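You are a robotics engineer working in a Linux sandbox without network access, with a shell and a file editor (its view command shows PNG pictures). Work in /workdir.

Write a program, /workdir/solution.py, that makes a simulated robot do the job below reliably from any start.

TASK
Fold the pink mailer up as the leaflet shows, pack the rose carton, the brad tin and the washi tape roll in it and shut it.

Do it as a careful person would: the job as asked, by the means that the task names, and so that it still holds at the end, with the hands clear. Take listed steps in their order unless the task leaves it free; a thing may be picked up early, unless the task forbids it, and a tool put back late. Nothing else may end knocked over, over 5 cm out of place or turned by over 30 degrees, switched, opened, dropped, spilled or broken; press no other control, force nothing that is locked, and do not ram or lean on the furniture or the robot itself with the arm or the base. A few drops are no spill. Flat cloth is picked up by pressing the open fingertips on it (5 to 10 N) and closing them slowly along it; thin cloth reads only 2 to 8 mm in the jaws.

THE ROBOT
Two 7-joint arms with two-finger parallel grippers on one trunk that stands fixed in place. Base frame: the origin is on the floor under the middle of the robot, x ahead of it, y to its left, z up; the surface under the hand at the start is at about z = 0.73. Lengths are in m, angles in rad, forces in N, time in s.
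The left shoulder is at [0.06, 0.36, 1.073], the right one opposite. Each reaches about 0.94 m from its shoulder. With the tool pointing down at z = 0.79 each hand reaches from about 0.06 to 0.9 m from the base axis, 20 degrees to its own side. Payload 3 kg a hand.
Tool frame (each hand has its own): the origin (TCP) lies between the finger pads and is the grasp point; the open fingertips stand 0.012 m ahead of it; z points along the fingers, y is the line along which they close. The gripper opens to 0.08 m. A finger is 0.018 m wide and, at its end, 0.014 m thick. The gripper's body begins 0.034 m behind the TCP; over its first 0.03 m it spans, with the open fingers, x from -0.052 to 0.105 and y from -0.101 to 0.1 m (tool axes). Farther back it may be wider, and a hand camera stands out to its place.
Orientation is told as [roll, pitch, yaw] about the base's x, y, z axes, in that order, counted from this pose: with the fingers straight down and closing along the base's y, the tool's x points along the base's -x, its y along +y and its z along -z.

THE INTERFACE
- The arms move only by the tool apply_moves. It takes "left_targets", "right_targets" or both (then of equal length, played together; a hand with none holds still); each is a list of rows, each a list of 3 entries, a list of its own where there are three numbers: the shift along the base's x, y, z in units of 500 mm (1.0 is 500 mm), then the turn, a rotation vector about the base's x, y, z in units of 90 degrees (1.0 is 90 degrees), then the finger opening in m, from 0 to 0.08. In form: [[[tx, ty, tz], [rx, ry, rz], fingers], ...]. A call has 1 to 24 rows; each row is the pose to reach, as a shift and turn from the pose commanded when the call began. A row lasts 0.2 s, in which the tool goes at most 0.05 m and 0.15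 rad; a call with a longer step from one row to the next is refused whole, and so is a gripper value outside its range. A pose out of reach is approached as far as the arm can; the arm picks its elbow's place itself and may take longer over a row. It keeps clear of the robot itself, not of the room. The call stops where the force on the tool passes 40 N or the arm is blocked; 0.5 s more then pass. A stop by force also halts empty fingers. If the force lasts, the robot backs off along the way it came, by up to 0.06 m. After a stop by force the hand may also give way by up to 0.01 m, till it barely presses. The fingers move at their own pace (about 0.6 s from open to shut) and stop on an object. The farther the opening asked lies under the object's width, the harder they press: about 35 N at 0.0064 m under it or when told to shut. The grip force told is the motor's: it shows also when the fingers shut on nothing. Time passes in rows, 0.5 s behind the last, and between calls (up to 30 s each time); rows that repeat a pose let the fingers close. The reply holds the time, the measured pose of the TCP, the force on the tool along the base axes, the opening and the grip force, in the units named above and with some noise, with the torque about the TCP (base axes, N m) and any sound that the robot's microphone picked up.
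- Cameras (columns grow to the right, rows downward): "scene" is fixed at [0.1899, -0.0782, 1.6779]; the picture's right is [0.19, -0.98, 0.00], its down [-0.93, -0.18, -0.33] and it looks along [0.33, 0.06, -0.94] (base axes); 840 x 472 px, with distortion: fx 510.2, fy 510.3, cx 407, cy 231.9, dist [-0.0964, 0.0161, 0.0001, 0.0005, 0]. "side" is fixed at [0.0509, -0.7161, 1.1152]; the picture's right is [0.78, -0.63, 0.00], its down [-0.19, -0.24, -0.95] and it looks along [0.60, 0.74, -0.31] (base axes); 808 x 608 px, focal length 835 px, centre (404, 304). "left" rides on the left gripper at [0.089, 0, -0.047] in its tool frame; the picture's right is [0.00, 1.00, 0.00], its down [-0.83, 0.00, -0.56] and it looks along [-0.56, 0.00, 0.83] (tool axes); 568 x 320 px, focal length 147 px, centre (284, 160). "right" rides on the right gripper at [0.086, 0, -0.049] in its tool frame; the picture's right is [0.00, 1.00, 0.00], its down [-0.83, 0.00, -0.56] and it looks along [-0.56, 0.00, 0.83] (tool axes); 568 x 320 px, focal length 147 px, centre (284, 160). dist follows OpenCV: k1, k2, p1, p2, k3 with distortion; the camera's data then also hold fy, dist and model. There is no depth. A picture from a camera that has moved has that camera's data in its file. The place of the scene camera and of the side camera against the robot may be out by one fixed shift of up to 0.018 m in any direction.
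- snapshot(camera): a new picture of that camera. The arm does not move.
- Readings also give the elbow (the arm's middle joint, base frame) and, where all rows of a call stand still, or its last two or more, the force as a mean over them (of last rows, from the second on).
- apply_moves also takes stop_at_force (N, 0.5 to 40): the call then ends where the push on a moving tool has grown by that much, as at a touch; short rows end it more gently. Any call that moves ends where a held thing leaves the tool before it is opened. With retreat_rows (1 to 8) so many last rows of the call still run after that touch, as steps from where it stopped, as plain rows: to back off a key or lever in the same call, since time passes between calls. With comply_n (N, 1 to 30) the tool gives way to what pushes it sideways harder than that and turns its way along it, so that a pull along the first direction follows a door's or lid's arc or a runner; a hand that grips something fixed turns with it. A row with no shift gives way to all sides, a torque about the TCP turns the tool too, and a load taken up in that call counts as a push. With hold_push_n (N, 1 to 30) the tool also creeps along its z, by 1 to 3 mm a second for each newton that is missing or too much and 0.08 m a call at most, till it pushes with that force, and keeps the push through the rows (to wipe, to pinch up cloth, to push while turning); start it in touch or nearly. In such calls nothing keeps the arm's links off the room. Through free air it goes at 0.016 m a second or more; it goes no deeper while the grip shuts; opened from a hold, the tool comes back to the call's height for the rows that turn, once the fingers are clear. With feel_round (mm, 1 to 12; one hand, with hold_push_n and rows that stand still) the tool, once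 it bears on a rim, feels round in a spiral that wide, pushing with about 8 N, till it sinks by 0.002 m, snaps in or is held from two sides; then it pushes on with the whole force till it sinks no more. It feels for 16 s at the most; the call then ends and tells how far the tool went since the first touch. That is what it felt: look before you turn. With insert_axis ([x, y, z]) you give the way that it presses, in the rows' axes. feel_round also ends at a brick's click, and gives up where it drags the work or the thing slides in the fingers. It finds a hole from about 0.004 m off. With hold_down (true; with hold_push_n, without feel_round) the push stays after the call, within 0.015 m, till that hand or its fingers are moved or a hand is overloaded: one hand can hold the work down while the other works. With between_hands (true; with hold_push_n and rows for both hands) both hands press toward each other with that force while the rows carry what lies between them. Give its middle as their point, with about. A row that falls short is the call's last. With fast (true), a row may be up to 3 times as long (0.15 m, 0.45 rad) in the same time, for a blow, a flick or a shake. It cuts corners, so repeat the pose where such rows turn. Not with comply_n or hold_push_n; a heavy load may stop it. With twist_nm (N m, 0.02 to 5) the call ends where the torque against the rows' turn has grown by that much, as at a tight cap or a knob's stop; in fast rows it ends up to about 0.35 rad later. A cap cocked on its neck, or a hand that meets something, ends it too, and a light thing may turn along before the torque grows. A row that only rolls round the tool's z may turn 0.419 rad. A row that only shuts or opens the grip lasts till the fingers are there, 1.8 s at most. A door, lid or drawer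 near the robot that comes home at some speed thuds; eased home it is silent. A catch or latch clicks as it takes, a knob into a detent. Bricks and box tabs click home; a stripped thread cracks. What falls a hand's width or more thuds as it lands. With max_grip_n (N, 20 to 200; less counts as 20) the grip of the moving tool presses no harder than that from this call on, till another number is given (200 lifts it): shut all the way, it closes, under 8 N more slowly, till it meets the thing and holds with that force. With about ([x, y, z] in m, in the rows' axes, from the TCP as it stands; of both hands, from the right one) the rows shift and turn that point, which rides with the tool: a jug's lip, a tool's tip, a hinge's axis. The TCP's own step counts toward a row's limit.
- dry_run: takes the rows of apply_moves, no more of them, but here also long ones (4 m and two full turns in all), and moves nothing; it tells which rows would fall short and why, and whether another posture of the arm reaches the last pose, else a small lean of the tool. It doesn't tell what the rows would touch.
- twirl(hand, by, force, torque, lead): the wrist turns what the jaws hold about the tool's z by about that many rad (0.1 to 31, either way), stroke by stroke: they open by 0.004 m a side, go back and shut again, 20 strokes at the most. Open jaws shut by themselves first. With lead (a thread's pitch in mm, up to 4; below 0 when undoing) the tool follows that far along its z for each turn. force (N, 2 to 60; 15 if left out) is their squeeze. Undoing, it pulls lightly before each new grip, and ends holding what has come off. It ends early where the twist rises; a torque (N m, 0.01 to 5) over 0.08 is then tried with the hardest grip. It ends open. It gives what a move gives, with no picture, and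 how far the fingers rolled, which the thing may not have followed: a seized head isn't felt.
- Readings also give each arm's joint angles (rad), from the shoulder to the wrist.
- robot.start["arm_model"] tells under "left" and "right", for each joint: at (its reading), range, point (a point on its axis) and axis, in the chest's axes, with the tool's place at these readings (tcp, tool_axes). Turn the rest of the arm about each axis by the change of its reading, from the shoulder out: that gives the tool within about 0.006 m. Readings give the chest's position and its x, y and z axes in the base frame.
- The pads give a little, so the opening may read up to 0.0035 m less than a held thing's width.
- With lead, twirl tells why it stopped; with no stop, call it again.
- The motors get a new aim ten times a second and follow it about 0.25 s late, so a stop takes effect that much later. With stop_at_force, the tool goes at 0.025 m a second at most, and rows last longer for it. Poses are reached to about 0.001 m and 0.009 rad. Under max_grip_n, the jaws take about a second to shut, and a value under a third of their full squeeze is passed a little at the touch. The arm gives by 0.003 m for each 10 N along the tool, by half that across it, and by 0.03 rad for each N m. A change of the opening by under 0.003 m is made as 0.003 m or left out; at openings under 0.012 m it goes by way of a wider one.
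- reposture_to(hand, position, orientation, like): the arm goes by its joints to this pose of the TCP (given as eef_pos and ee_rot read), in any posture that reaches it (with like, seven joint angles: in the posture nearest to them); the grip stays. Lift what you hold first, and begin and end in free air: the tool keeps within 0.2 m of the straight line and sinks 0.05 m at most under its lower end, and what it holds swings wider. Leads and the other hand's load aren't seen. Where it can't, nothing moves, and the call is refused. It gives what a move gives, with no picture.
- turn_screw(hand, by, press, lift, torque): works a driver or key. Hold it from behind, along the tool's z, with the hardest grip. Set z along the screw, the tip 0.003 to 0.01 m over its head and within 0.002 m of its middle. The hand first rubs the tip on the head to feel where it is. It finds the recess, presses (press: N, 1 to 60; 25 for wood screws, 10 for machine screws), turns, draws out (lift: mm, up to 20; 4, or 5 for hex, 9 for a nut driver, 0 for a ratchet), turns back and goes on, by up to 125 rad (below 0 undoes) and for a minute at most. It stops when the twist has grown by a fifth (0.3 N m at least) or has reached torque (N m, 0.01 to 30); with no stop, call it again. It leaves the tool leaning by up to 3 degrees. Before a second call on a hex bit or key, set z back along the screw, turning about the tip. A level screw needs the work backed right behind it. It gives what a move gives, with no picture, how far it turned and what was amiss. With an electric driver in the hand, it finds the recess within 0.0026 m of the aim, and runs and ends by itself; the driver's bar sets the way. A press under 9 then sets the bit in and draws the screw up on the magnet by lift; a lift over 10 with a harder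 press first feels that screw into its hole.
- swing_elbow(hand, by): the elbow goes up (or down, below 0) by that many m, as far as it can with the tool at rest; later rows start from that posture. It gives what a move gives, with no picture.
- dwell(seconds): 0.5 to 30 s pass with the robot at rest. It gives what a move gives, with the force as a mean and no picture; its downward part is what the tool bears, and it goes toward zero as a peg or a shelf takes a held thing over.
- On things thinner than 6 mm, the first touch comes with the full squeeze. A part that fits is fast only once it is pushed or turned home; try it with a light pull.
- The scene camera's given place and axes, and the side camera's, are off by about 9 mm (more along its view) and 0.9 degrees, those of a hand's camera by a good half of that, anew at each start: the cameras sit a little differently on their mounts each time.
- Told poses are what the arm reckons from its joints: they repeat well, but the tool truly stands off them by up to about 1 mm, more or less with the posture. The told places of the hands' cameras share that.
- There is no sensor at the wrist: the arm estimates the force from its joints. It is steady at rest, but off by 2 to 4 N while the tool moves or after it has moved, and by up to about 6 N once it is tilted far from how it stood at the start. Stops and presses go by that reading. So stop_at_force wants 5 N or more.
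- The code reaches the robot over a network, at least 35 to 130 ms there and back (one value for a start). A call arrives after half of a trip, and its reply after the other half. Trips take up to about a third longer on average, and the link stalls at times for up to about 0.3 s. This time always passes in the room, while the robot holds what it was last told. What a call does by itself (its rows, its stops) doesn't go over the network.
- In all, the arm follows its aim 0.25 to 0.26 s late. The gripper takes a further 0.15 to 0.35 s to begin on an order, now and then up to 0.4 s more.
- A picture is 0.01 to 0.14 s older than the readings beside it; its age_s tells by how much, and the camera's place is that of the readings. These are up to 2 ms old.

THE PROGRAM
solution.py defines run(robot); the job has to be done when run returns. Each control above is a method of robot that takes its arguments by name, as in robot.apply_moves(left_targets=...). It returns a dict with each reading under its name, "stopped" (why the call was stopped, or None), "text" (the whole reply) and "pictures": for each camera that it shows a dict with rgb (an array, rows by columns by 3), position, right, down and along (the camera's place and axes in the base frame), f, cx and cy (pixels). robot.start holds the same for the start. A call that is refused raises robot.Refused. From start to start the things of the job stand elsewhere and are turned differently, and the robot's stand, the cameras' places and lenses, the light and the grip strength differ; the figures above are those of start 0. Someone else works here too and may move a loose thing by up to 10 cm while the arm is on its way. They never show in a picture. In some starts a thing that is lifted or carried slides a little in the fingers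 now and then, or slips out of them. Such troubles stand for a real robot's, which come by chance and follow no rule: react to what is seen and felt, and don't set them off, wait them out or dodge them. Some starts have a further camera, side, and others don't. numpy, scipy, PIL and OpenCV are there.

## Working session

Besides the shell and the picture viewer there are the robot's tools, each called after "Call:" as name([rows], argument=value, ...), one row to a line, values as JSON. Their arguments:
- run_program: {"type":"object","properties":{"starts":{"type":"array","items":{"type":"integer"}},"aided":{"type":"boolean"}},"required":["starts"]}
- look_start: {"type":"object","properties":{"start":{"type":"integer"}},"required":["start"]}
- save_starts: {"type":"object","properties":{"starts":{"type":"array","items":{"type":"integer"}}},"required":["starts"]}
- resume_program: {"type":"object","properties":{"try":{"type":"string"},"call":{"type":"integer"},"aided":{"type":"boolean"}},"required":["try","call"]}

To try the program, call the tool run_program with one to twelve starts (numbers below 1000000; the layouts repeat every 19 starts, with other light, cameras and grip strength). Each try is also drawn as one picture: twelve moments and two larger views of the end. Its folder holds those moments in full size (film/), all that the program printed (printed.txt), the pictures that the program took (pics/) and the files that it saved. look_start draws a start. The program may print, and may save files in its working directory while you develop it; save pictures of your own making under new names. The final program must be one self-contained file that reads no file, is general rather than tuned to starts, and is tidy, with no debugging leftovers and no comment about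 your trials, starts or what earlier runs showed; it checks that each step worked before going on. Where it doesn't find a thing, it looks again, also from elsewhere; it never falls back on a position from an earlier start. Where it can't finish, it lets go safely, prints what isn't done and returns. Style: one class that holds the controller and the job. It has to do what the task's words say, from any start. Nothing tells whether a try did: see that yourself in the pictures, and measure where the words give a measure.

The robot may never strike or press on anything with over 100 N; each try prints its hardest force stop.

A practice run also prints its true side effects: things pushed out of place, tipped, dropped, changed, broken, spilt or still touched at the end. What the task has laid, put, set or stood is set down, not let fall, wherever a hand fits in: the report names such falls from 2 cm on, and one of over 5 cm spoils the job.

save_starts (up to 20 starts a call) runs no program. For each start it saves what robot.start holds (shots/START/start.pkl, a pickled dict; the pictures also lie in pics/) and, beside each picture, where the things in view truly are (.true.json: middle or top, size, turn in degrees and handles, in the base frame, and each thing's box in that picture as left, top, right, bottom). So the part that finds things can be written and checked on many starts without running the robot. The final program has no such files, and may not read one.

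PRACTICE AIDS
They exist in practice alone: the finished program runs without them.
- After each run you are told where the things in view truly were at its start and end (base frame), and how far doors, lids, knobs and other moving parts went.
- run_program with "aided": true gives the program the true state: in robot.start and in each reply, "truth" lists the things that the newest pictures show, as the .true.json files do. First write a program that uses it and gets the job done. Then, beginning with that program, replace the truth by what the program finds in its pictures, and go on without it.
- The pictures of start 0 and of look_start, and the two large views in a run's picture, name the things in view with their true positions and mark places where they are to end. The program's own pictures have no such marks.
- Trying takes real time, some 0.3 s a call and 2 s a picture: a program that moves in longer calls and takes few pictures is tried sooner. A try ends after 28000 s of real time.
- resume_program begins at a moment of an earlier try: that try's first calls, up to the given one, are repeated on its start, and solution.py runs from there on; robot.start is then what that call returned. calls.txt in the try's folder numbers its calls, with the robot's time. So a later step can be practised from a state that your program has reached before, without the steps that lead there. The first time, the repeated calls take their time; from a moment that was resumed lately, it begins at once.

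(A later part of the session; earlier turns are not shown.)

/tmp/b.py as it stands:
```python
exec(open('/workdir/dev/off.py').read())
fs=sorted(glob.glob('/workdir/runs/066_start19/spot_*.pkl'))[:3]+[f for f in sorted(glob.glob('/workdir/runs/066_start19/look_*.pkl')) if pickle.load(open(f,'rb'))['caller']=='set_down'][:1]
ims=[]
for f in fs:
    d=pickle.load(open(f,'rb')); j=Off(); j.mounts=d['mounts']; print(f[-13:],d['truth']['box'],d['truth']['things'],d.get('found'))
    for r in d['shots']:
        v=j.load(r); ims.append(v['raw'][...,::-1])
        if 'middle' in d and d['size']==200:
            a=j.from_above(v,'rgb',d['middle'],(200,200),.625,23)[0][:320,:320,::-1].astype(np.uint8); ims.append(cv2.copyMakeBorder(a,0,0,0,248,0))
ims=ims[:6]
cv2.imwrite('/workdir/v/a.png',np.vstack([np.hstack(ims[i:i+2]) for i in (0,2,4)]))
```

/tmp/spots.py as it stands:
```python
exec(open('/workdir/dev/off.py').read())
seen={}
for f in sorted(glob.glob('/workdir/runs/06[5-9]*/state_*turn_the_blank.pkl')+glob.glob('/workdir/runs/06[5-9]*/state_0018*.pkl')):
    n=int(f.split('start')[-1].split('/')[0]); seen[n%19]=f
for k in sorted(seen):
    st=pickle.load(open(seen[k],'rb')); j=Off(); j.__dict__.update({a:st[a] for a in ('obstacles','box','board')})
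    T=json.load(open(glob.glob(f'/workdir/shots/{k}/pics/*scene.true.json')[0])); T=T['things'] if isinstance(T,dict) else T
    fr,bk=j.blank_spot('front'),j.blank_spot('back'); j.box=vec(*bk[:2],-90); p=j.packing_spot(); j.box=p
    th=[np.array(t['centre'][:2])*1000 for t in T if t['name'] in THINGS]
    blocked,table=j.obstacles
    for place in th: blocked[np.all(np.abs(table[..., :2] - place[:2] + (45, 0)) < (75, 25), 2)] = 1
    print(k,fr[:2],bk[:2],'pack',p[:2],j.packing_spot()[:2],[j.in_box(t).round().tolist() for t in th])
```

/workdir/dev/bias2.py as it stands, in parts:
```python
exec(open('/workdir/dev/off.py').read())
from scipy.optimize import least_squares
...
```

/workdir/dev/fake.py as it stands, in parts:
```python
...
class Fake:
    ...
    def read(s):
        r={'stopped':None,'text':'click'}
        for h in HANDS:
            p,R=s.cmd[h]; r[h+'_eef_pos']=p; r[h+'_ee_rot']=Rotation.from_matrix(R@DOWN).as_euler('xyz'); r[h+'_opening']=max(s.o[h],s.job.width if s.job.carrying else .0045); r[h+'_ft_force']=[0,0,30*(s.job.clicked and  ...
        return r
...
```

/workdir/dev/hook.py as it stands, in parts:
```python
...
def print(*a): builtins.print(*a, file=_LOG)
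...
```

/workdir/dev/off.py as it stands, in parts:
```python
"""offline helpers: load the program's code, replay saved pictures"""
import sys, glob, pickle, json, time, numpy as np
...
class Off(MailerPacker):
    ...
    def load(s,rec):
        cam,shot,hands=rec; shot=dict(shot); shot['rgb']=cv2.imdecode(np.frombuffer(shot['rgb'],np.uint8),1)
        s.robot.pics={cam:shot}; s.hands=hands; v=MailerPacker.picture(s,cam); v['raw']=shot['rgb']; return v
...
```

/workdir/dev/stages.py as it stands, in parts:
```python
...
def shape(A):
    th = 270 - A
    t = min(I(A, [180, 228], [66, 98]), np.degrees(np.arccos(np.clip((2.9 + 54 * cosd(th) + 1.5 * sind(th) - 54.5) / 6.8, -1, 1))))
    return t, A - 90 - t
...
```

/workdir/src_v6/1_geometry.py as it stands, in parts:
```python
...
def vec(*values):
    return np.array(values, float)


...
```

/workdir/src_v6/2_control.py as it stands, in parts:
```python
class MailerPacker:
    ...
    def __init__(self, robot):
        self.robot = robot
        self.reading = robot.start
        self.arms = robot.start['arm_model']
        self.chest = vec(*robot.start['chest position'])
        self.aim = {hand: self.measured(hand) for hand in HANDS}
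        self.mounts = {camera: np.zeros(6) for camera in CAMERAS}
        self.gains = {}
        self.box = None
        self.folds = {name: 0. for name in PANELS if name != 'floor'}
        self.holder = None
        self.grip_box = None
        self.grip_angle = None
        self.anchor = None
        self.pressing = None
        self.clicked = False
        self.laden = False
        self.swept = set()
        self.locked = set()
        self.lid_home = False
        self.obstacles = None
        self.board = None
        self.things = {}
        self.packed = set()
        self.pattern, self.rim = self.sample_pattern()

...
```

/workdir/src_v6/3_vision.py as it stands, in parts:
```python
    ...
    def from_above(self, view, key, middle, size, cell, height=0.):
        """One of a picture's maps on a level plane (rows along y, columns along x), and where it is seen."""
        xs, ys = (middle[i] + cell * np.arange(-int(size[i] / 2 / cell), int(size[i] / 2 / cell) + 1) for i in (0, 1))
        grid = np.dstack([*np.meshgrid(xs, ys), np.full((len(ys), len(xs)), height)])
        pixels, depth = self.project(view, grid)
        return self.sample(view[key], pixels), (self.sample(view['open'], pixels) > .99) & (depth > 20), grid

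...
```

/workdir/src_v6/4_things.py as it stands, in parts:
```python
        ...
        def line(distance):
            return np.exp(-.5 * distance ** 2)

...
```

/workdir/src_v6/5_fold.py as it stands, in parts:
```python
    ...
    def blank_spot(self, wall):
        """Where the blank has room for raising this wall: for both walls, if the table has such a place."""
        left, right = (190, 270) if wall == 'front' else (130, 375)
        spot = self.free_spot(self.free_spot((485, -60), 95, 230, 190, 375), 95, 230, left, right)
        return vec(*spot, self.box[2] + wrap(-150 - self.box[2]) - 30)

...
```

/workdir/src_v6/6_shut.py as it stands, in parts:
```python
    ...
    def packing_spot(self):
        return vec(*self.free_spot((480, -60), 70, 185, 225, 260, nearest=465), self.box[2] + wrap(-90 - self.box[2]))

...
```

```bash
cd /workdir; tail -60 runs/070_start55/log.txt | cut -c1-220; python3 dev/fake.py 480 180 -450 480 -60 -120 e | tail -40
```

```text
== #194 t=267 fold the right ears in
  #199 t=272 hold_front 0.2s q=0.82  [ 482.  -46. -177.]  moved [0.6 0.3 0.2] err [-0.8 -0.1 -0.1] | fro 77 | 
  #207 t=282 carry 0.2s q=0.83  [ 495. -104.  -90.]  moved [ 0.  1. -0.] err [ 0.7  0.2 -0.7] |  | 
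  #221 t=318 fold_ears 0.3s q=0.82  [ 495. -104.  -90.]  moved [-0.7 -0.2  0.7] err [ 0.7  0.3 -0.8] | RFear 86 RBear 84 bac 72 | 
== #221 t=318 fold the left ears in
  #230 t=330 hold_front 0.3s q=0.76  [ 495. -104.  -90.]  moved [-0.7 -0.3  0.8] err [-1.2 -0.  -0.8] | fro 77 | 
  #238 t=338 carry 0.2s q=0.73  [ 496. -180.  -90.]  moved [1. 0. 0.] err [-0.9 -0.7 -0.5] |  | 
  #252 t=372 fold_ears 0.3s q=0.75  [ 496. -180.  -90.]  moved [0.9 0.7 0.5] err [-0.9 -1.1 -0.3] | LFear 86 LBear 84 bac 72 | 
== #252 t=372 raise the left wall
  #258 t=376 carry 0.2s q=0.74  [ 496. -175.  -90.]  moved [ 1.  0. -0.] err [-0.5 -0.5 -0.3] |  | 
  #274 t=399 raise_side 0.3s q=0.77  [ 496. -175.  -90.]  moved [0.5 0.5 0.3] err [-0.9  0.8 -0.4] | Ltop 1 | LBear 84-4
== #274 t=399 raise the right wall
  #283 t=410 hold_front 0.3s q=0.84  [ 496. -174.  -90.]  moved [0.9 0.2 0.4] err [-0.8 -0.9 -0.2] | fro 77 | 
  #291 t=418 carry 0.2s q=0.76  [498. -77. -92.]  moved [-2. -2. -2.] err [ 1.2 -0.1 -0.8] |  | Lout 41+5
  #307 t=440 raise_side 0.3s q=0.71  [499. -77. -92.]  moved [-0.2  0.1  0.8] err [ 1.   0.1 -0.3] | Rtop 1 | Lout 41+5
== #307 t=440 roll the right wall in
  #312 t=443 carry 0.3s q=0.74  [499. -77. -92.]  moved [-1.  -0.1  0.3] err [ 0.6 -0.3 -0.3] |  | 
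  #323 t=459 square_walls 0.2s q=0.71  [499. -75. -90.]  moved [-0.6  2.3  2.3] err [ 0.  -0.8 -0.3] | fro 81 bac 73 | RFear 89+6 RBear 100-5
   #331 STOP stopped in row 12 (left hand): the force on the tool passed its limit at 40 N (the readings are from after the stop); the commanded pose is now the me [roll_side_in:1165 square_walls:1120]
While trying to roll the right wall in: stopped in row 12 (left hand): the force on the tool passed its limit at 40 N (the readings are from after the stop); the commanded pose is now the measured one
   peek trouble #334 [-0.   0.8  0.3] 0  [-1.  2.  3.] [-1. -1.  1.] l z64.3 o48.7 g0 r z51.6 o58.2 g0
  #346 t=486 recover 0.6s q=0.88  [495. -75. -89.]  moved [-4.   0.8  1.3] err [-1.  -0.2 -0.9] | LBear 84 Lwin -2 Lout 41 Ltop 1 Linn 1 RFear 86 RBear 84 Rwin 0 Rout 50 Rtop 42 Rinn 6 | RFear 86+9 RBear 84+11 Rtop 42+9 
== #350 t=491 roll the right wall in
  #355 t=495 hold_front 0.3s q=0.79  [495. -75. -89.]  moved [1.  0.2 0.9] err [-0.9 -0.7 -0.8] | fro 61 | RFear 86+10 Rtop 42+10 Rinn 6-10
  #363 t=503 carry 1.2s q=0.68  [501. -76. -92.]  moved [ 1. -1. -2.] err [ 0.8  0.5 -0.4] |  | Lout 40+5 RFear 86+10 RBear 84+10 Rtop 42+9 Rinn 6-10
  #374 t=521 square_walls 0.2s q=0.73  [500. -72. -90.]  moved [-1.8  3.5  2.4] err [ 0.8 -1.6 -0. ] | fro 79 bac 73 | RFear 89+6
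   #383 force [15.  1.] [roll_side_in:1165 square_walls:1121 bear_down:291]
   #387 heard: click
   #395 STOP stopped in row 4 (right hand): the held thing left the tool; the commanded pose is now the measured one [roll_side_in:1176]
  #408 t=569 roll_side_in 0.3s q=0.86  [500. -74. -90.]  moved [-0.8 -0.4  0. ] err [-0.1 -0.4  0.1] |  | 
== #408 t=569 roll the left wall in
  #413 t=573 hold_front 0.3s q=0.75  [500. -74. -90.]  moved [ 0.1  0.4 -0.1] err [-0.1 -0.3  0.2] | fro 88 | 
  #421 t=581 carry 1.2s q=0.65  [ 494. -174.  -90.]  moved [-1.  1. -0.] err [-0.2 -1.6  0.3] |  | 
   #427 STOP stopped in row 2 (left hand): the held thing left the tool; the commanded pose is now the measured one [roll_side_in:1168]
   #430 heard: click
  #448 t=623 roll_side_in 1.4s q=0.67  [ 495. -174.  -90.] tilt 1 moved [ 1.2  1.6 -0.3] err [-0.3 -1.9 -0. ] |  | 
== #448 t=623 set the box out
  #453 t=627 carry 1.3s q=0.60  [ 481. -114.  -90.] tilt 1 moved [1. 1. 0.] err [-0.3 -1.  -0.1] |  | 
== #456 t=634 pack the rose carton
  #461 spot 400 roll err[-0.7, -0.5, 0.0, 0.0] carton err[-0.4, 0.0, -2.0, 0.5] tin err[0.3, -0.0, 0.0, 0.0]
  #467 spot 280 tin err[0.1, -2.2, 0.0, 0.0] carton err[1.2, -0.0, -2.0, 0.5]
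  #476 t=655 set_down 0.2s q=0.80  [ 480. -114.  -90.]  moved [-0.7  1.   0.1] err [ 1.  -0.8 -0.3] |  | 
  #489 spot 200 carton err[0.0, -1.4, 0.0, 0.5] in[-39.  20.]
  #492 t=674 pack 0.2s q=0.89  [ 480. -114.  -90.]  moved [-1.   0.8  0.3] err [ 0.5  0.5 -0.4] |  | 
== #492 t=674 pack the brad tin
  #498 spot 280 roll err[0.8, -0.9, 0.0, 0.0] tin err[1.0, -0.1, 0.0, 0.0]
  #507 t=692 set_down 0.2s q=0.77  [ 480. -114.  -90.]  moved [-0.5 -0.5  0.4] err [ 1.2 -1.1 -0.4] |  | 
  #517 spot 200 carton err[0.4, -1.3, 0.0, 0.5] in[-38.  20.] tin err[1.1, -0.1, 0.0, 0.0] in[24. 27.]
  #520 t=706 pack 0.2s q=0.75  [ 480. -115.  -90.]  moved [-1.2  0.1  0.4] err [ 0.6  0.2 -0.3] |  | 
== #520 t=706 pack the washi tape roll
  #526 spot 280 roll err[0.2, -0.2, 0.0, 0.0]
  #535 t=725 set_down 0.2s q=0.83  [ 480. -115.  -90.]  moved [-0.6 -0.2  0.3] err [ 0.9 -0.6 -0.6] |  | 
  #545 spot 200 carton err[0.1, -1.7, 0.0, 0.5] in[-38.  20.] tin err[1.0, -0.4, 0.0, 0.0] in[24. 27.] roll err[0.1, -1.1, 0.0, 0.0] in[  5. -14.]
  #548 t=739 pack 0.2s q=0.83  [ 480. -115.  -90.]  moved [-0.9  0.6  0.6] err [ 0.6  0.9 -0.4] |  | 
== #548 t=739 fold the flaps
  #581 t=815 fold_flaps 0.3s q=0.73  [ 479. -113.  -91.]  moved [-1.6  1.1 -0.6] err [-0.1 -0.6 -0.3] | Lwin 92 Rwin 104 | Lwin 92+5
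== #581 t=815 shut the lid
  #588 t=825 tuck_in 0.2s q=0.71  [ 479. -113.  -91.]  moved [0.1 0.6 0.3] err [ 0.1 -1.1 -0.3] |  | 
  #619 t=872 shut_lid 0.3s q=0.75  [ 485. -113.  -91.]  moved [5.9 1.1 0.3] err [ 0.2 -1.7 -0.7] |  | Ltop 95-5 Linn 84+6
The mailer is folded, packed and shut.
      ! hand 3.46 raise_front:957  | self.go('left', [pushing(angle) for angle in sweep(15, 153, 4) + [153] * 3 + swe
raise the back wall        t=186 [ 480.  -60. -180.] (0.37, 'right', 4) arm 103 hand 18 err 0 {65: [128, 227, 151, 393], 28: [91, 147, 143, 379], 8: [79, 29, 30, 284]}
      ! hand 22.81 raise_back:1034  | self.go('right', [hauling(a) for a in sweep(back, 145, 3) + [145] * 2]
      ! hand 17.76 raise_back:1036 > let_up:816  | self.lift(hand, 18, step=4)
      ! hand 18.24 raise_back:1037  | self.go('left', [shifted(hold, y=-10, z=45), shifted(hold, y=-130, z=110)])
fold the right ears in     t=234 [495. -60. -90.] (0.32, 'right', 4) arm 35 hand -5 err 0 {28: [89, 172, 184, 246], 65: [155, 189, 200, 280]}
      ! hand -4.97 fold_ears:1071  | self.go(hand, [at_back(angle) for angle in sweep(-20, 170, 6) + [170] * 3 + swee
      ! arm 35.22 fold_ears:1071  | self.go(hand, [at_back(angle) for angle in sweep(-20, 170, 6) + [170] * 3 + swee
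      ! hand 23.47 fold_ears:1072  | self.go(hand, [shifted(at_back(75, 6), z=70), shifted(at_front(-20, 6), z=70), a
      ! hand 17.08 fold_ears:1073  | self.go(hand, [at_front(angle) for angle in sweep(-20, 171, 6) + [171] * 3 + swe
fold the left ears in      t=286 [ 495. -110.  -90.] (0.25, 'left', 6) arm 91 hand -5 err 0 {28: [91, 96, 263, 172], 65: [169, 155, 281, 189]}
      ! hand -4.73 fold_ears:1071  | self.go(hand, [at_back(angle) for angle in sweep(-20, 170, 6) + [170] * 3 + swee
      ! hand 24.31 fold_ears:1072  | self.go(hand, [shifted(at_back(75, 6), z=70), shifted(at_front(-20, 6), z=70), a
      ! hand 17.22 fold_ears:1073  | self.go(hand, [at_front(angle) for angle in sweep(-20, 171, 6) + [171] * 3 + swe
raise the left wall        t=313 [ 495. -105.  -90.] (0.43, 'left', 4) arm 182 hand 56 err 0 {28: [70, 12, 289, 179], 65: [154, 47, 324, 195]}
raise the right wall       t=354 [495. -60. -90.] (0.32, 'right', 4) arm 182 hand 57 err 0 {28: [91, 12, 179, 289], 65: [169, 47, 195, 324]}
roll the right wall in     t=410 [495. -60. -90.] (0.4, 'right', 4) arm 104 hand 19 err 0 {28: [85, 5, 172, 183], 65: [166, 58, 203, 309]}
      ! hand 19.35 roll_side_in:1167  | self.go(hand, [tucking(heading) for heading in sweep(180, 248, 4) + sweep(248, 2
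roll the left wall in      t=451 [ 495. -105.  -90.] (0.37, 'right', 4) arm 98 hand 3 err 0 {28: [91, 5, 183, 172], 65: [169, 17, 309, 189]}
      ! hand 2.55 roll_side_in:1167  | self.go(hand, [tucking(heading) for heading in sweep(180, 248, 4) + sweep(248, 2
      ! hand 8.86 roll_side_in:1168 > seat:1142  | self.move({hand: jaws(self.aim[hand], 5.5, 5.5, 5.5, 9.5, 9.5, 9.5)})
      ! hand 9.10 roll_side_in:1168 > seat:1147  | self.lift(hand, -2 if push < 8 else -1)
      ! hand 8.91 roll_side_in:1175  | self.lift(hand, 9, step=3)
      ! hand 8.91 roll_side_in:1176  | self.move({hand: jaws(self.aim[hand], 22, 30, 30 if self.clicked else 55)})
      ! hand 9.51 roll_side_in:1177  | self.lift(hand, 60, step=20)
      ! hand 11.61 roll_side_in:1182 > move_holder:830  | self.move({SIDES[-self.holder]: [self.world(pose, self.holder, self.grip_box) fo
set the box out            t=460 [480. -60. -90.] (0.37, 'right', 4) arm 241 hand 194 err 0 {28: [70, -26, -57, 194], 65: [154, -3, -41, 211]}
pack the rose carton       t=495 [480. -60. -90.] (0.46, 'right', 4) arm 86 hand 38 err 0 {65: [113, 141, 534, 122], 28: [4, 108, 493, 35]}
pack the brad tin          t=521 [480. -60. -90.] (0.46, 'right', 4) arm 83 hand 32 err 0 {65: [106, 85, 471, 124], 28: [-2, 85, 415, 61]}
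pack the washi tape roll   t=547 [480. -60. -90.] (0.46, 'right', 4) arm 86 hand 42 err 0 {65: [48, 94, 381, 106], 28: [37, 83, 325, 43]}
fold the flaps             t=617 [480. -60. -90.] (0.45, 'right', 6) arm 86 hand 57 err 0 {65: [0, 193, 288, 288], 28: [-41, 57, 241, 241]}
shut the lid               t=662 [480. -60. -90.] (0.42, 'right', 2) arm 63 hand 2 err 0 {65: [143, 104, 313, -24], 28: [37, 3, 193, -153]}
      ! hand 2.50 shut_lid:1443 > tuck_in:1432  | self.go('right', [astride(half, 0, -92, 70), astride(half, 30, -94, 69), astride
      ! hand 2.50 shut_lid:1443 > tuck_in:1434  | self.go('right', [wedging(max(half, interp(a, (38, 116), (46, 54))), a) for a in
      ! hand 2.50 shut_lid:1443 > tuck_in:1435  | self.go('right', [wedging(a, interp(a, (65, 70), (116, 108))) for a in sweep(max
      ! hand 2.50 shut_lid:1443 > tuck_in:1436  | self.go('right', [astride(71, 44, -44), astride(72, 50, -56), astride(74, 50, -7
      ! hand 2.50 shut_lid:1443 > tuck_in:1437  | self.go('left', [pin(58)], -1, step=4)
      ! hand 10.25 shut_lid:1443 > tuck_in:1438  | self.go('left', [pin(62, 110)], -1, step=10)
      ! hand 11.90 shut_lid:1454 > stand_back:786  | self.swing_to(hand, self.vantage(hand, (max(self.box[0], 400), self.box[1])), 40
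The mailer is folded, packed and shut.
```

```bash
cd /workdir; python3 - <<'E'
import json,glob
for k in range(19):
    T=json.load(open(glob.glob(f'/workdir/shots/{k}/pics/*scene.true.json')[0])); T=T['things'] if isinstance(T,dict) else T
    print(k,[(t['name'],[round(x*1000) for x in t.get('centre',t.get('top'))],[round(x*1000) for x in t['size']],round(t.get('turn',t.get('yaw',0)) or 0)) for t in T if not any(s in t['name'] for s in ('mailer','carton','tin','roll'))])
print(T[0])
E
cat dev/fake.py
```

```text
0 [('small project board', [576, 162, 733], [140, 280, 6], 16)]
1 [('small project board', [680, 209, 733], [140, 280, 6], 50)]
2 [('small project board', [479, 271, 733], [140, 280, 6], -101)]
3 [('small project board', [536, 151, 733], [140, 280, 6], 54)]
4 [('small project board', [687, 129, 733], [140, 280, 6], 167)]
5 [('small project board', [529, 231, 733], [140, 280, 6], -90)]
6 [('small project board', [511, 231, 733], [140, 280, 6], 122)]
7 [('small project board', [640, 201, 733], [140, 280, 6], 45)]
8 [('small project board', [479, 134, 733], [140, 280, 6], 86)]
9 [('small project board', [544, 114, 733], [140, 280, 6], 180)]
10 [('small project board', [472, 301, 733], [140, 280, 6], -2)]
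11 [('small project board', [483, 154, 733], [140, 280, 6], -142)]
12 [('small project board', [489, 194, 733], [140, 280, 6], -100)]
13 [('small project board', [471, 317, 733], [140, 280, 6], -11)]
14 [('small project board', [497, 263, 733], [140, 280, 6], 150)]
15 [('small project board', [615, 121, 733], [140, 280, 6], -148)]
16 []
17 [('small project board', [486, 258, 733], [140, 280, 6], 171)]
18 [('small project board', [551, 156, 733], [140, 280, 6], 65)]
{'name': 'pink mailer', 'centre': [0.526, -0.192, 0.731], 'size': [0.166, 0.103, 0.003], 'yaw': -74.0, 'tilt': 0, 'foot_top_z': [0.73, 0.733], 'box': [399, 178, 480, 254]}
"""kinematics-only stand-in: python3 dev/fake.py x y  -> joint margins, hand gaps, extents per stage"""
import sys, glob, pickle, numpy as np
sys.path.insert(0,'/workdir/dev')
SRC=''.join(open(f).read() for f in sorted(glob.glob('/workdir/src/[1-7]*.py'))); LINES=SRC.split('\n')
exec(compile(SRC,'SOL','exec'))
import traceback
def site():
    fr=[f for f in traceback.extract_stack() if f.filename=='SOL' and f.name not in ('run','move','go','swing_to','work','lift')]
    return ' > '.join('%s:%d'%(f.name,f.lineno) for f in fr)+'  | '+(LINES[fr[-1].lineno-1].strip()[:80] if fr else '')
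import kin, model
np.set_printoptions(precision=2,suppress=True,linewidth=200)
st=pickle.load(open('/workdir/shots/0/start.pkl','rb'))
class Fake:
    class Refused(Exception): pass
    def __init__(s):
        s.start=st; s.q={h:np.array(st[h+'_joint angles']) for h in HANDS}; s.o={h:.08 for h in HANDS}; s.cmd={h:kin.ARM[h].fk(s.q[h])[:2] for h in HANDS}; s.reset(); s.t=0
    def reset(s): s.st=dict(marg=(9,),arm=9,hand=999,err=0,ext={}); s.warn={}
    def note(s):
        P={}
        for h in HANDS:
            m=kin.margin(h,s.q[h])
            if m.min()<s.st['marg'][0]: s.st['marg']=(round(float(m.min()),2),h,int(m.argmin())+1)
            if m.min()<.15: k=('j%d %s'%(m.argmin()+1,h),site()); s.warn[k]=min(s.warn.get(k,9),m.min())
            p,R=s.cmd[h]; p=(p-[0,0,.73])*1000; P[h]=(p,R,np.vstack([model.corners(a,b,5) for a,b in model.parts(s.o[h]*1000).values()])@R.T+p)
            if s.job.box is not None:
                for z in (8,28,65):
                    Q=P[h][2]; Q=Q[Q[:,2]<z][:,:2]-s.job.box[:2]
                    if len(Q): s.st['ext'][z]=np.maximum(s.st['ext'].get(z,-999),[-Q[:,0].min(),Q[:,0].max(),Q[:,1].max(),-Q[:,1].min()])
        g=kin.armgap(s.q['left'],s.q['right']); s.st['arm']=min(s.st['arm'],g)
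        if g<.04: k=('arm',site()); s.warn[k]=min(s.warn.get(k,99),g*1000)
        Q=(P['left'][2]-P['right'][0])@P['right'][1]; g=min(model.sdf(Q,a,b).min() for a,b in model.parts(s.o['right']*1000).values()); s.st['hand']=min(s.st['hand'],g)
        if g<25: k=('hand',site()); s.warn[k]=min(s.warn.get(k,99),g)
    def read(s):
        r={'stopped':None,'text':'click'}
        for h in HANDS:
            p,R=s.cmd[h]; r[h+'_eef_pos']=p; r[h+'_ee_rot']=Rotation.from_matrix(R@DOWN).as_euler('xyz'); r[h+'_opening']=max(s.o[h],s.job.width if s.job.carrying else .0045); r[h+'_ft_force']=[0,0,30*(s.job.clicked and p[2]<.752)]; r[h+'_grasp_force']=0
        return r
    def apply_moves(s,**k):
        c0=dict(s.cmd); hs=[h for h in HANDS if h+'_targets' in k]; N=len(k[hs[0]+'_targets']); assert N<=24; s.t+=N*.2+.6
        if 'max_grip_n' in k: s.job.carrying=k['max_grip_n']<100
        for i in range(N):
            for h in hs:
                t,w,o=k[h+'_targets'][i]; p=c0[h][0]+np.array(t)*.5; R=Rotation.from_rotvec(np.array(w)*np.pi/2).as_matrix()@c0[h][1]
                assert np.linalg.norm(p-s.cmd[h][0])<.05 and np.linalg.norm(turn_between(R,s.cmd[h][1]))<.15
                s.cmd[h]=(p,R); s.o[h]=o; s.q[h],e=kin.ARM[h].ik(p,R,s.q[h]); s.st['err']=max(s.st['err'],e)
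            if i%3==0 or i==N-1: s.note()
        return s.read()
    def reposture_to(s,hand,position,orientation,like):
        q0=s.q[hand]; R=Rotation.from_euler('xyz',orientation).as_matrix()@DOWN; q1,e=kin.ARM[hand].ik(np.array(position),R,np.array(like)); s.st['err']=max(s.st['err'],e); s.t+=3
        for t in np.linspace(0,1,6): s.q[hand]=q0+(q1-q0)*t; s.cmd[hand]=kin.ARM[hand].fk(s.q[hand])[:2]; s.note()
        if np.abs(q1-q0).max()>2.6: print('   big swing',hand,q1-q0)
        return s.read()
class J(MailerPacker):
    carrying=False
    def look(s,*a,**k): pass
    def picture(s,c): pass
    def press_down(s,hand,n,reach,step=1.): s.lift(hand,-3); return True
    def meet_edge(s,hand,pose,way): s.go(hand,[pose])
    def free_spot(s,wish,near,far,left,right,nearest=0): return vec(max(X,wish[0]) if X>490 else (X if far>220 else wish[0]), np.clip(wish[1],YR+right,YL-left))
    def spot_things(s,middle,size):
        if size==200:
            s.n=getattr(s,'n',0)+1; n=list(THINGS)[s.n-1]; s.things[n]=vec(*s.world((vec(*(STOWING[n]['goal'] if s.n>1 else (-38,20)),0),DOWN,0))[0][:2],0,3)
        else:
            for i,n in enumerate(THINGS):
                if n not in s.things: s.things[n]=vec(s.board[0],s.board[1]+90*(1-i),CY,6)
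    def pick_up(s,name): s.width=THINGS[name][1]/1000; return super().pick_up(name)
    def lower(s,hand,pose): s.move({hand:[pose]},step=5); return 0
    def find_blank(s):
        for h in HANDS: s.swing_to(h,s.vantage(h,(470,-130),170,300),40)
        s.box=vec(X0,Y0,YAW); s.board=vec(X+80,YL+130)
        for turn in (65,0,-65): s.move({h:[s.vantage(h,s.box,130,220,turn)] for h in HANDS})
        s.rep('find')
    def rep(s,what):
        r=s.robot; print('%-26s t=%3.0f'%(what,r.t),s.box.round(),r.st['marg'],'arm %.0f hand %.0f err %.0f'%(r.st['arm']*1000,r.st['hand'],r.st['err']*1000),{z:v.astype(int).tolist() for z,v in r.st['ext'].items()} if EXT else '')
        for k,v in r.warn.items(): print('      !',k[0],'%.2f'%v,k[1])
        r.reset()
    what=None
    def next_step(s):
        if s.what: s.rep(s.what)
        s.k=getattr(s,'k',0)+1
        if N and s.k>N[0]: raise SystemExit
        step=super().next_step(); s.what=step and step[0]; return step
    def shut_lid(s): super().shut_lid(); s.lid_home=True
X,YL,YR,X0,Y0,YAW=map(float,sys.argv[1:7]); EXT='e' in sys.argv; N=[int(a[1:]) for a in sys.argv[7:] if a[0]=='n']
CY=float(([a[1:] for a in sys.argv[7:] if a[0]=='c']+[40])[0]); f=Fake(); f.job=J(f); f.job.run()
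```

View /workdir/runs/070_start55/film/11_873s.png

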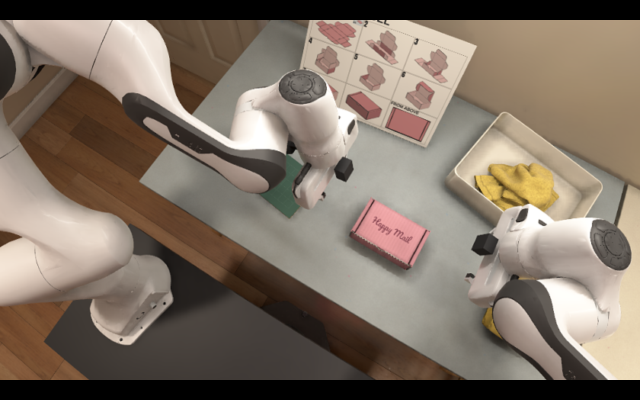

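```bash
cd /workdir; grep -n -A14 'def parts' dev/model.py; sed -i 's/for z in (8,28,65):/for z in ZS:/' dev/fake.py; sed -i "s/^class Fake:/ZS=(8,28,65) if 'E' not in sys.argv else (100,130)\nclass Fake:/; s/EXT='e' in sys.argv/EXT='e' in sys.argv or 'E' in sys.argv/" dev/fake.py; python3 dev/fake.py 480 180 -450 480 -60 -120 E | grep -v '^      !'; ls runs/070_start55/pics | tail -12
```

```text
33:def parts(o):
34-    """boxes in the tool frame, mm"""
35-    P = {'body': ((-20, -101, -54), (20, 101, -34)), 'body2': ((-32, -103, -100), (32, 103, -50)), 'block': ((-56, -20, -108), (-30, 20, -56)),
36-         'cam': ((78, -18, -75), (112, 18, -39)), 'brk': ((30, -12, -90), (85, 12, -56)), 'wrist': ((-45, -45, -260), (45, 45, -100))}
37-    for n, g in (('+', 1), ('-', -1)):
38-        for k, (t, z0, z1, w) in enumerate(((14, -6, 12, 9), (20, -16, -6, 9.5), (26, -34, -16, 10.5))):
39-            y = sorted((g * o / 2, g * (o / 2 + t))); P['f' + n + str(k)] = ((-w, y[0], z0), (w, y[1], z1))
40-    return {n: (V(*a), V(*b)) for n, (a, b) in P.items()}
41-def sdf(P, a, b): q = np.abs(P - (a + b) / 2) - (b - a) / 2; return np.linalg.norm(np.maximum(q, 0), axis=1) + np.minimum(q.max(1), 0)
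42-def corners(a, b, n=2): g = [np.linspace(a[i], b[i], n) for i in range(3)]; return np.stack(np.meshgrid(*g), -1).reshape(-1, 3)
43-def gaps(p, R, o, A, others=()):
44-    out = {}; C = cloud(A) if isinstance(A, dict) and 'base' not in A else A; H = parts(o)
45-    for n, P in C.items():
46-        Q = (P - p) @ R
47-        for m, (a, b) in H.items(): k = (m[:2] if m[0] == 'f' else m, n); out[k] = min(out.get(k, 1e9), sdf(Q, a, b).min() - 1.5)
find                       t= 15 [ 480.  -60. -120.] (0.21, 'right', 4) arm 228 hand 99 err 0 {}
turn the blank             t= 43 [ 480.  -60. -180.] (0.28, 'right', 4) arm 120 hand 99 err 0 {100: [253, 253, 265, 265], 130: [253, 253, 265, 265]}
raise the front wall       t= 92 [ 480.  -60. -180.] (0.46, 'right', 4) arm 51 hand 3 err 0 {130: [157, 118, 254, 165], 100: [157, 118, 251, 153]}
raise the back wall        t=186 [ 480.  -60. -180.] (0.37, 'right', 4) arm 103 hand 18 err 0 {130: [128, 274, 243, 395], 100: [128, 246, 159, 394]}
fold the right ears in     t=234 [495. -60. -90.] (0.32, 'right', 4) arm 35 hand -5 err 0 {100: [195, 213, 200, 293], 130: [195, 221, 203, 293]}
fold the left ears in      t=286 [ 495. -110.  -90.] (0.25, 'left', 6) arm 91 hand -5 err 0 {100: [195, 155, 294, 213], 130: [195, 155, 294, 231]}
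raise the left wall        t=313 [ 495. -105.  -90.] (0.43, 'left', 4) arm 182 hand 56 err 0 {100: [158, 48, 347, 195], 130: [159, 48, 372, 195]}
raise the right wall       t=354 [495. -60. -90.] (0.32, 'right', 4) arm 182 hand 57 err 0 {100: [177, 48, 213, 347], 130: [183, 48, 225, 372]}
roll the right wall in     t=410 [495. -60. -90.] (0.4, 'right', 4) arm 104 hand 19 err 0 {100: [175, 104, 216, 333], 130: [181, 104, 216, 348]}
roll the left wall in      t=451 [ 495. -105.  -90.] (0.37, 'right', 4) arm 98 hand 3 err 0 {130: [183, 50, 348, 231], 100: [177, 50, 333, 213]}
set the box out            t=460 [480. -60. -90.] (0.37, 'right', 4) arm 241 hand 194 err 0 {100: [164, 56, -41, 211], 130: [165, 56, -31, 211]}
pack the rose carton       t=495 [480. -60. -90.] (0.46, 'right', 4) arm 86 hand 38 err 0 {130: [117, 157, 548, 125], 100: [117, 157, 548, 125]}
pack the brad tin          t=521 [480. -60. -90.] (0.46, 'right', 4) arm 83 hand 32 err 0 {130: [110, 122, 473, 126], 100: [110, 122, 473, 126]}
pack the washi tape roll   t=547 [480. -60. -90.] (0.46, 'right', 4) arm 86 hand 42 err 0 {130: [140, 130, 383, 108], 100: [140, 130, 383, 108]}
fold the flaps             t=617 [480. -60. -90.] (0.45, 'right', 6) arm 86 hand 57 err 0 {130: [60, 245, 399, 399], 100: [35, 223, 291, 291]}
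shut the lid               t=662 [480. -60. -90.] (0.42, 'right', 2) arm 63 hand 2 err 0 {130: [174, 274, 408, 202], 100: [163, 246, 383, 202]}
The mailer is folded, packed and shut.
619_left.json
619_left.png
620_right.json
620_right.png
621_scene.json
621_scene.png
651_left.json
651_left.png
652_right.json
652_right.png
653_scene.json
653_scene.png
```

```bash
cd /workdir; cat > /tmp/obs.py <<'E'
exec(open('/workdir/dev/off.py').read())
seen={}
for f in sorted(glob.glob('/workdir/runs/0[67][0-9]*/state_*turn_the_blank.pkl')+glob.glob('/workdir/runs/0[67][0-9]*/state_0018*.pkl')):
    n=int(f.split('start')[-1].split('/')[0]); seen[n%19]=f
tiles=[]
for k in sorted(seen):
    st=pickle.load(open(seen[k],'rb')); j=Off(); j.__dict__.update({a:st[a] for a in ('obstacles','box','board')})
    bk=j.blank_spot('back'); j.box=vec(*bk[:2],-90); p=j.packing_spot()
    b,g=j.obstacles; im=np.dstack([255-b*150]*3).astype(np.uint8)
    def px(x,y): return int((x-g[0,0,0])/5),int((y-g[0,0,1])/5)
    cv2.rectangle(im,px(p[0]-52,p[1]-83),px(p[0]+52,p[1]+83),(255,0,255),1)
    cv2.rectangle(im,px(p[0]-70,p[1]-260),px(p[0]+185,p[1]+225),(0,160,0),1)
    im=np.ascontiguousarray(im.transpose(1,0,2)[::-1,::-1]); cv2.putText(im,str(k),(5,20),0,.6,(0,0,255),2); tiles.append(cv2.copyMakeBorder(im,2,2,2,2,0))
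while len(tiles)%4: tiles.append(tiles[0]*0)
cv2.imwrite('/tmp/obs.png',np.vstack([np.hstack(tiles[i:i+4]) for i in range(0,len(tiles),4)]))
print(sorted(seen))
E
python3 /tmp/obs.py
```

```text
[0, 1, 2, 3, 4, 5, 6, 7, 8, 9, 10, 11, 12, 13, 14, 15, 16, 17, 18]
```

View /tmp/obs.png

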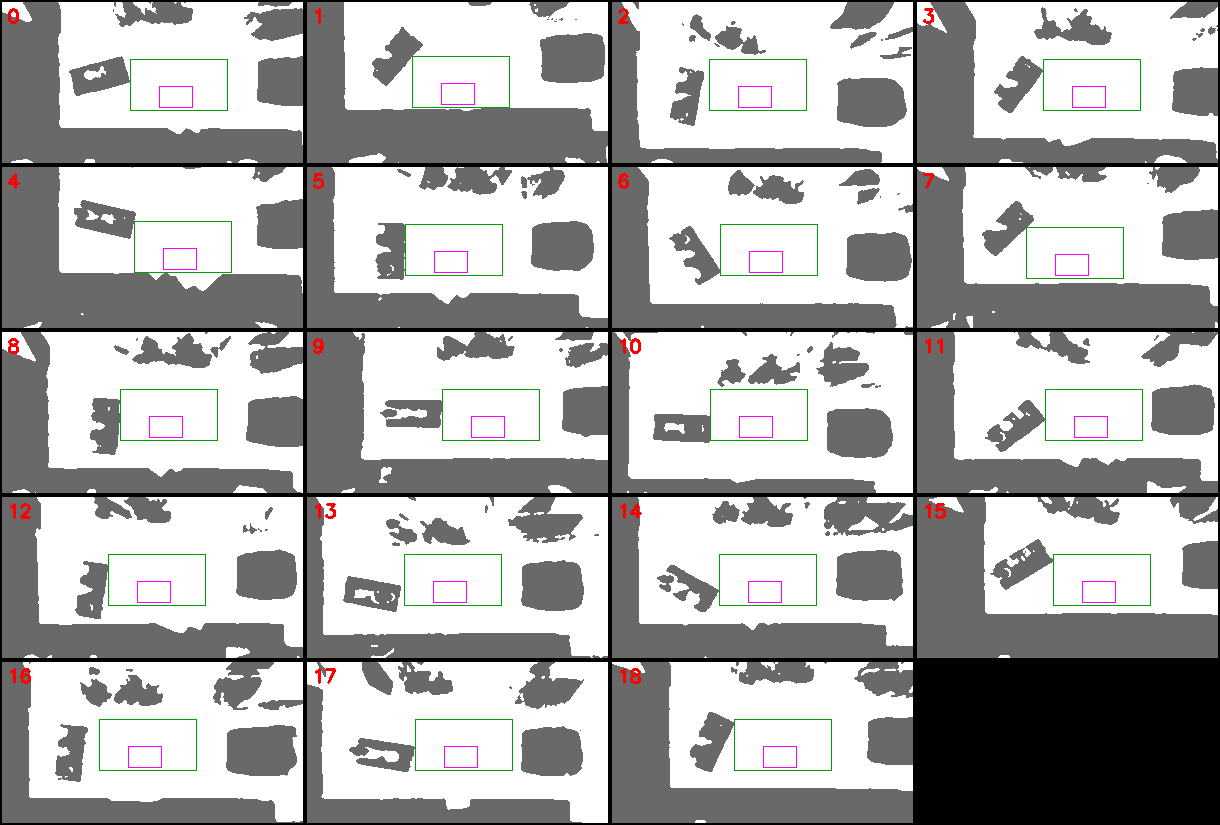

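```bash
cd /workdir; cat > /tmp/rect.py <<'E'
exec(open('/workdir/dev/off.py').read())
tiles=[]
for k in (2,10,13,16,17,6):
    st=pickle.load(open(f'/workdir/shots/{k}/start.pkl','rb')); shot=st['pictures']['scene']; j=Off()
    view={'camera':'scene','rgb':shot['rgb'].astype(np.float32),'place':(vec(*shot['position'])-vec(0,0,.73))*1000,'axes':np.array([shot['right'],shot['down'],shot['along']],float),'focal':vec(shot['f'],shot.get('fy',shot['f'])),'middle':vec(shot['cx'],shot['cy'])-.5,'lens':shot.get('dist')}
    view['open']=np.ones(view['rgb'].shape[:2],np.float32); j.mounts={'scene':np.zeros(6)}
    im,_,g=j.from_above(view,'rgb',(700,-150),(700,1200),2); im=np.ascontiguousarray(im.astype(np.uint8).transpose(1,0,2)[::-1,::-1,::-1])
    for x in range(400,1001,100): r=int((g[0,-1,0]-x)/2); cv2.line(im,(0,r),(im.shape[1],r),(255,255,0),1); cv2.putText(im,str(x),(0,r-2),0,.4,(0,0,255))
    for y in range(-700,401,100): c=int((g[-1,0,1]-y)/2); cv2.line(im,(c,0),(c,im.shape[0]),(255,255,0),1); cv2.putText(im,str(y),(c,345),0,.4,(0,0,255))
    cv2.putText(im,str(k),(40,20),0,.7,(0,0,255),2); tiles.append(im)
cv2.imwrite('/tmp/rect.png',np.vstack([np.hstack(tiles[i:i+2]) for i in range(0,len(tiles),2)]))
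E
python3 /tmp/rect.py; python3 /tmp/spots.py | cut -c1-100
```

```text
0 [ 485. -180.] [ 485. -180.] pack [ 480. -215.] [ 480. -215.] [[-464.0, 71.0], [-377.0, 96.0], [-29
1 [ 520. -120.] [ 520. -120.] pack [495. -90.] [ 495. -100.] [[-357.0, 116.0], [-299.0, 185.0], [-24
2 [455. -60.] [455. -60.] pack [480. -60.] [480. -60.] [[-314.0, 87.0], [-331.0, -1.0], [-348.0, -90
3 [ 485. -170.] [ 485. -170.] pack [ 480. -205.] [ 480. -205.] [[-409.0, -17.0], [-356.0, 56.0], [-3
4 [ 520. -215.] [ 520. -215.] pack [ 495. -235.] [ 495. -235.] [[-276.0, 172.0], [-364.0, 192.0], [-
5 [485. -60.] [485. -60.] pack [480. -65.] [480. -65.] [[-295.0, 139.0], [-296.0, 49.0], [-296.0, -4
6 [485. -80.] [485. -80.] pack [ 480. -115.] [ 480. -115.] [[-299.0, -45.0], [-346.0, 31.0], [-394.0
7 [ 485. -130.] [ 485. -130.] pack [ 465. -110.] [ 465. -115.] [[-374.0, 111.0], [-311.0, 175.0], [-
8 [ 485. -130.] [ 485. -130.] pack [ 480. -165.] [ 480. -165.] [[-306.0, -91.0], [-299.0, -1.0], [-2
9 [ 485. -215.] [ 485. -215.] pack [ 480. -250.] [ 480. -250.] [[-274.0, 63.0], [-364.0, 64.0], [-45
10 [450. -45.] [450. -45.] pack [480. -65.] [480. -65.] [[-456.0, -4.0], [-366.0, -8.0], [-276.0, -1
11 [ 485. -180.] [ 485. -140.] pack [ 480. -215.] [ 480. -215.] [[-298.0, 58.0], [-369.0, 3.0], [-44
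13 [480. -40.] [480. -40.] pack [480. -60.] [480. -60.] [[-465.0, 9.0], [-377.0, -9.0], [-289.0, -26
14 [485. -75.] [485. -75.] pack [ 480. -110.] [ 480. -110.] [[-295.0, -28.0], [-373.0, 17.0], [-451.
15 [ 485. -210.] [ 485. -210.] pack [ 480. -245.] [ 480. -245.] [[-290.0, 182.0], [-366.0, 135.0], [
16 [485. -60.] [485. -60.] pack [480. -60.] [480. -60.] [[-353.0, 105.0], [-362.0, 15.0], [-371.0, -
17 [485. -70.] [485. -40.] pack [ 480. -105.] [ 480. -105.] [[-274.0, -8.0], [-363.0, 6.0], [-452.0,
18 [ 485. -155.] [ 485. -155.] pack [ 480. -190.] [ 480. -190.] [[-384.0, -11.0], [-346.0, 71.0], [-
```

View /tmp/rect.png

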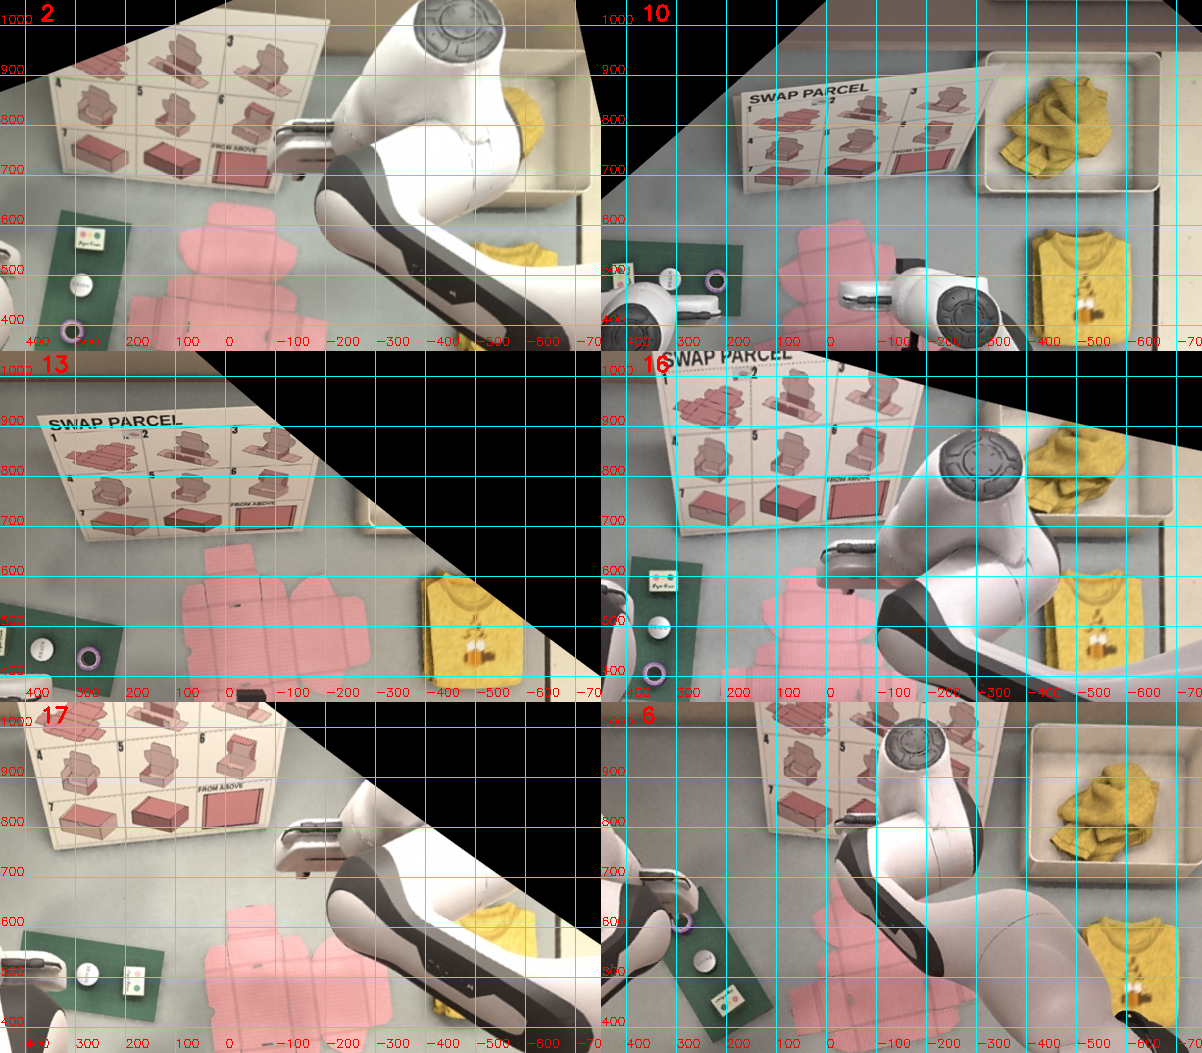

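```bash
cd /workdir; python3 - <<'E'
import pickle,numpy as np
# corners read from the table-plane views: base left, base right, top left, top right
C={10:[(665,166),(692,-250),(862,182),(918,-340)],13:[(668,280),(685,-140),(918,378),(942,-197)],16:[(680,292),(700,-125),(1045,348),(1075,-205)]}
for k,c in C.items():
    st=pickle.load(open(f'shots/{k}/start.pkl','rb')); e=(np.array(st['pictures']['scene']['position'])-[0,0,.73])*1000
    c=np.array([(*p,0) for p in c],float); u=c[1]-c[0]; w=np.linalg.norm(u); u/=w; n=np.array([-u[1],u[0],0])
    s=w/np.linalg.norm(c[3]-c[2]); t=e+(c[2]-e)*s
    print(k,e.round(),'width',round(w),'top h',round(t[2]),'back',round((t-c[0])@n),'side',round((t-c[0])@u))
E
for f in runs/0{6[0-9],70}_start*/log.txt; do n=${f##*start}; n=${n%%/*}; l=$((n%19)); case $l in 2|10|13|16|17|14|5) echo "$f L$l: $(grep -c 'shut_lid' $f) $(sed -n '/shut the lid/,$p' $f | grep -E 'STOP|force|While' | cut -c1-120 | head -3 | tr '\n' '|')";; esac; done
```

```text
10 [ 593.  218. 1367.] width 417 top h 282 back 143 side -14
13 [ 569.   24. 1017.] width 420 top h 274 back 156 side 4
16 [226. 154. 975.] width 417 top h 240 back 164 side -1
runs/062_start10/log.txt L10: 0 
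runs/062_start13/log.txt L13: 0 
runs/062_start16/log.txt L16: 0 
runs/062_start17/log.txt L17: 0 
runs/062_start2/log.txt L2: 0 
runs/062_start5/log.txt L5: 0 
runs/064_start2/log.txt L2: 0 
runs/065_start10/log.txt L10: 0 
runs/065_start14/log.txt L14: 0 
runs/065_start16/log.txt L16: 0 
runs/065_start17/log.txt L17: 22 
runs/066_start21/log.txt L2: 12 
runs/066_start35/log.txt L16: 0 
runs/068_start24/log.txt L5: 2 
runs/068_start29/log.txt L10: 2 
runs/068_start32/log.txt L13: 2 
runs/068_start33/log.txt L14: 2 
runs/068_start36/log.txt L17: 0 
runs/068_start54/log.txt L16: 2 
runs/069_start21/log.txt L2: 0 
runs/069_start32/log.txt L13: 0 
runs/070_start40/log.txt L2: 1 
runs/070_start55/log.txt L17: 1 
```

```bash
cd /workdir; sed -n '590,600p' runs/070_start55/calls.txt | cut -c1-250; cat dev/b.py
```

```text
590 829.5 s apply_moves
591 830.3 s apply_moves
592 831.1 s apply_moves
593 831.9 s apply_moves
594 834.5 s apply_moves
595 838.5 s apply_moves
596 840.5 s apply_moves
597 844.5 s apply_moves
598 847.4 s apply_moves
599 849.4 s apply_moves
600 850.4 s apply_moves
"""python3 dev/b.py [final | aided override norecover until=... state=GLOB[,GLOB] extra=FILE]"""
import sys, glob, base64, pickle, zlib, json, os
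import numpy as np
src=''.join(open(f).read()+('\n' if i<6 else '') for i,f in enumerate(sorted(glob.glob('/workdir/src/[1-7]*.py'))))
src=src.replace('\n\n\n\nclass','\n\n\nclass').replace('\n\n\n    # ---','\n\n    # ---')
if sys.argv[1:]!=['final']:
    D={}
    for a in sys.argv[1:]:
        k,_,v=a.partition('='); D[k]=v or True
    if 'state' in D:
        S=[]
        for g in D['state'].split(','):
            for f in sorted(glob.glob('/workdir/runs/'+g)):
                st=pickle.load(open(f,'rb')); d=os.path.dirname(f); n=d.split('start')[-1]
                if st.get('obstacles') is not None and len(st['obstacles'])==2: st['obstacles']=(st['obstacles'][0],st['obstacles'][1][0,0],0)
                key=json.load(open(sorted(glob.glob('/workdir/runs/*_start%s/pics/*_scene.json'%n))[0]))['position']
                print('resume at',f[14:]); S.append((key,base64.b64encode(zlib.compress(pickle.dumps(st))).decode()))
        D['state']=S
    src+='\n\nDEV = %r\n'%D+open('/workdir/dev/hook.py').read()
    if 'extra' in D: src+='\n'+open('/workdir/'+D['extra']).read()
open('/workdir/solution.py','w').write(src)
compile(src,'solution.py','exec')
```

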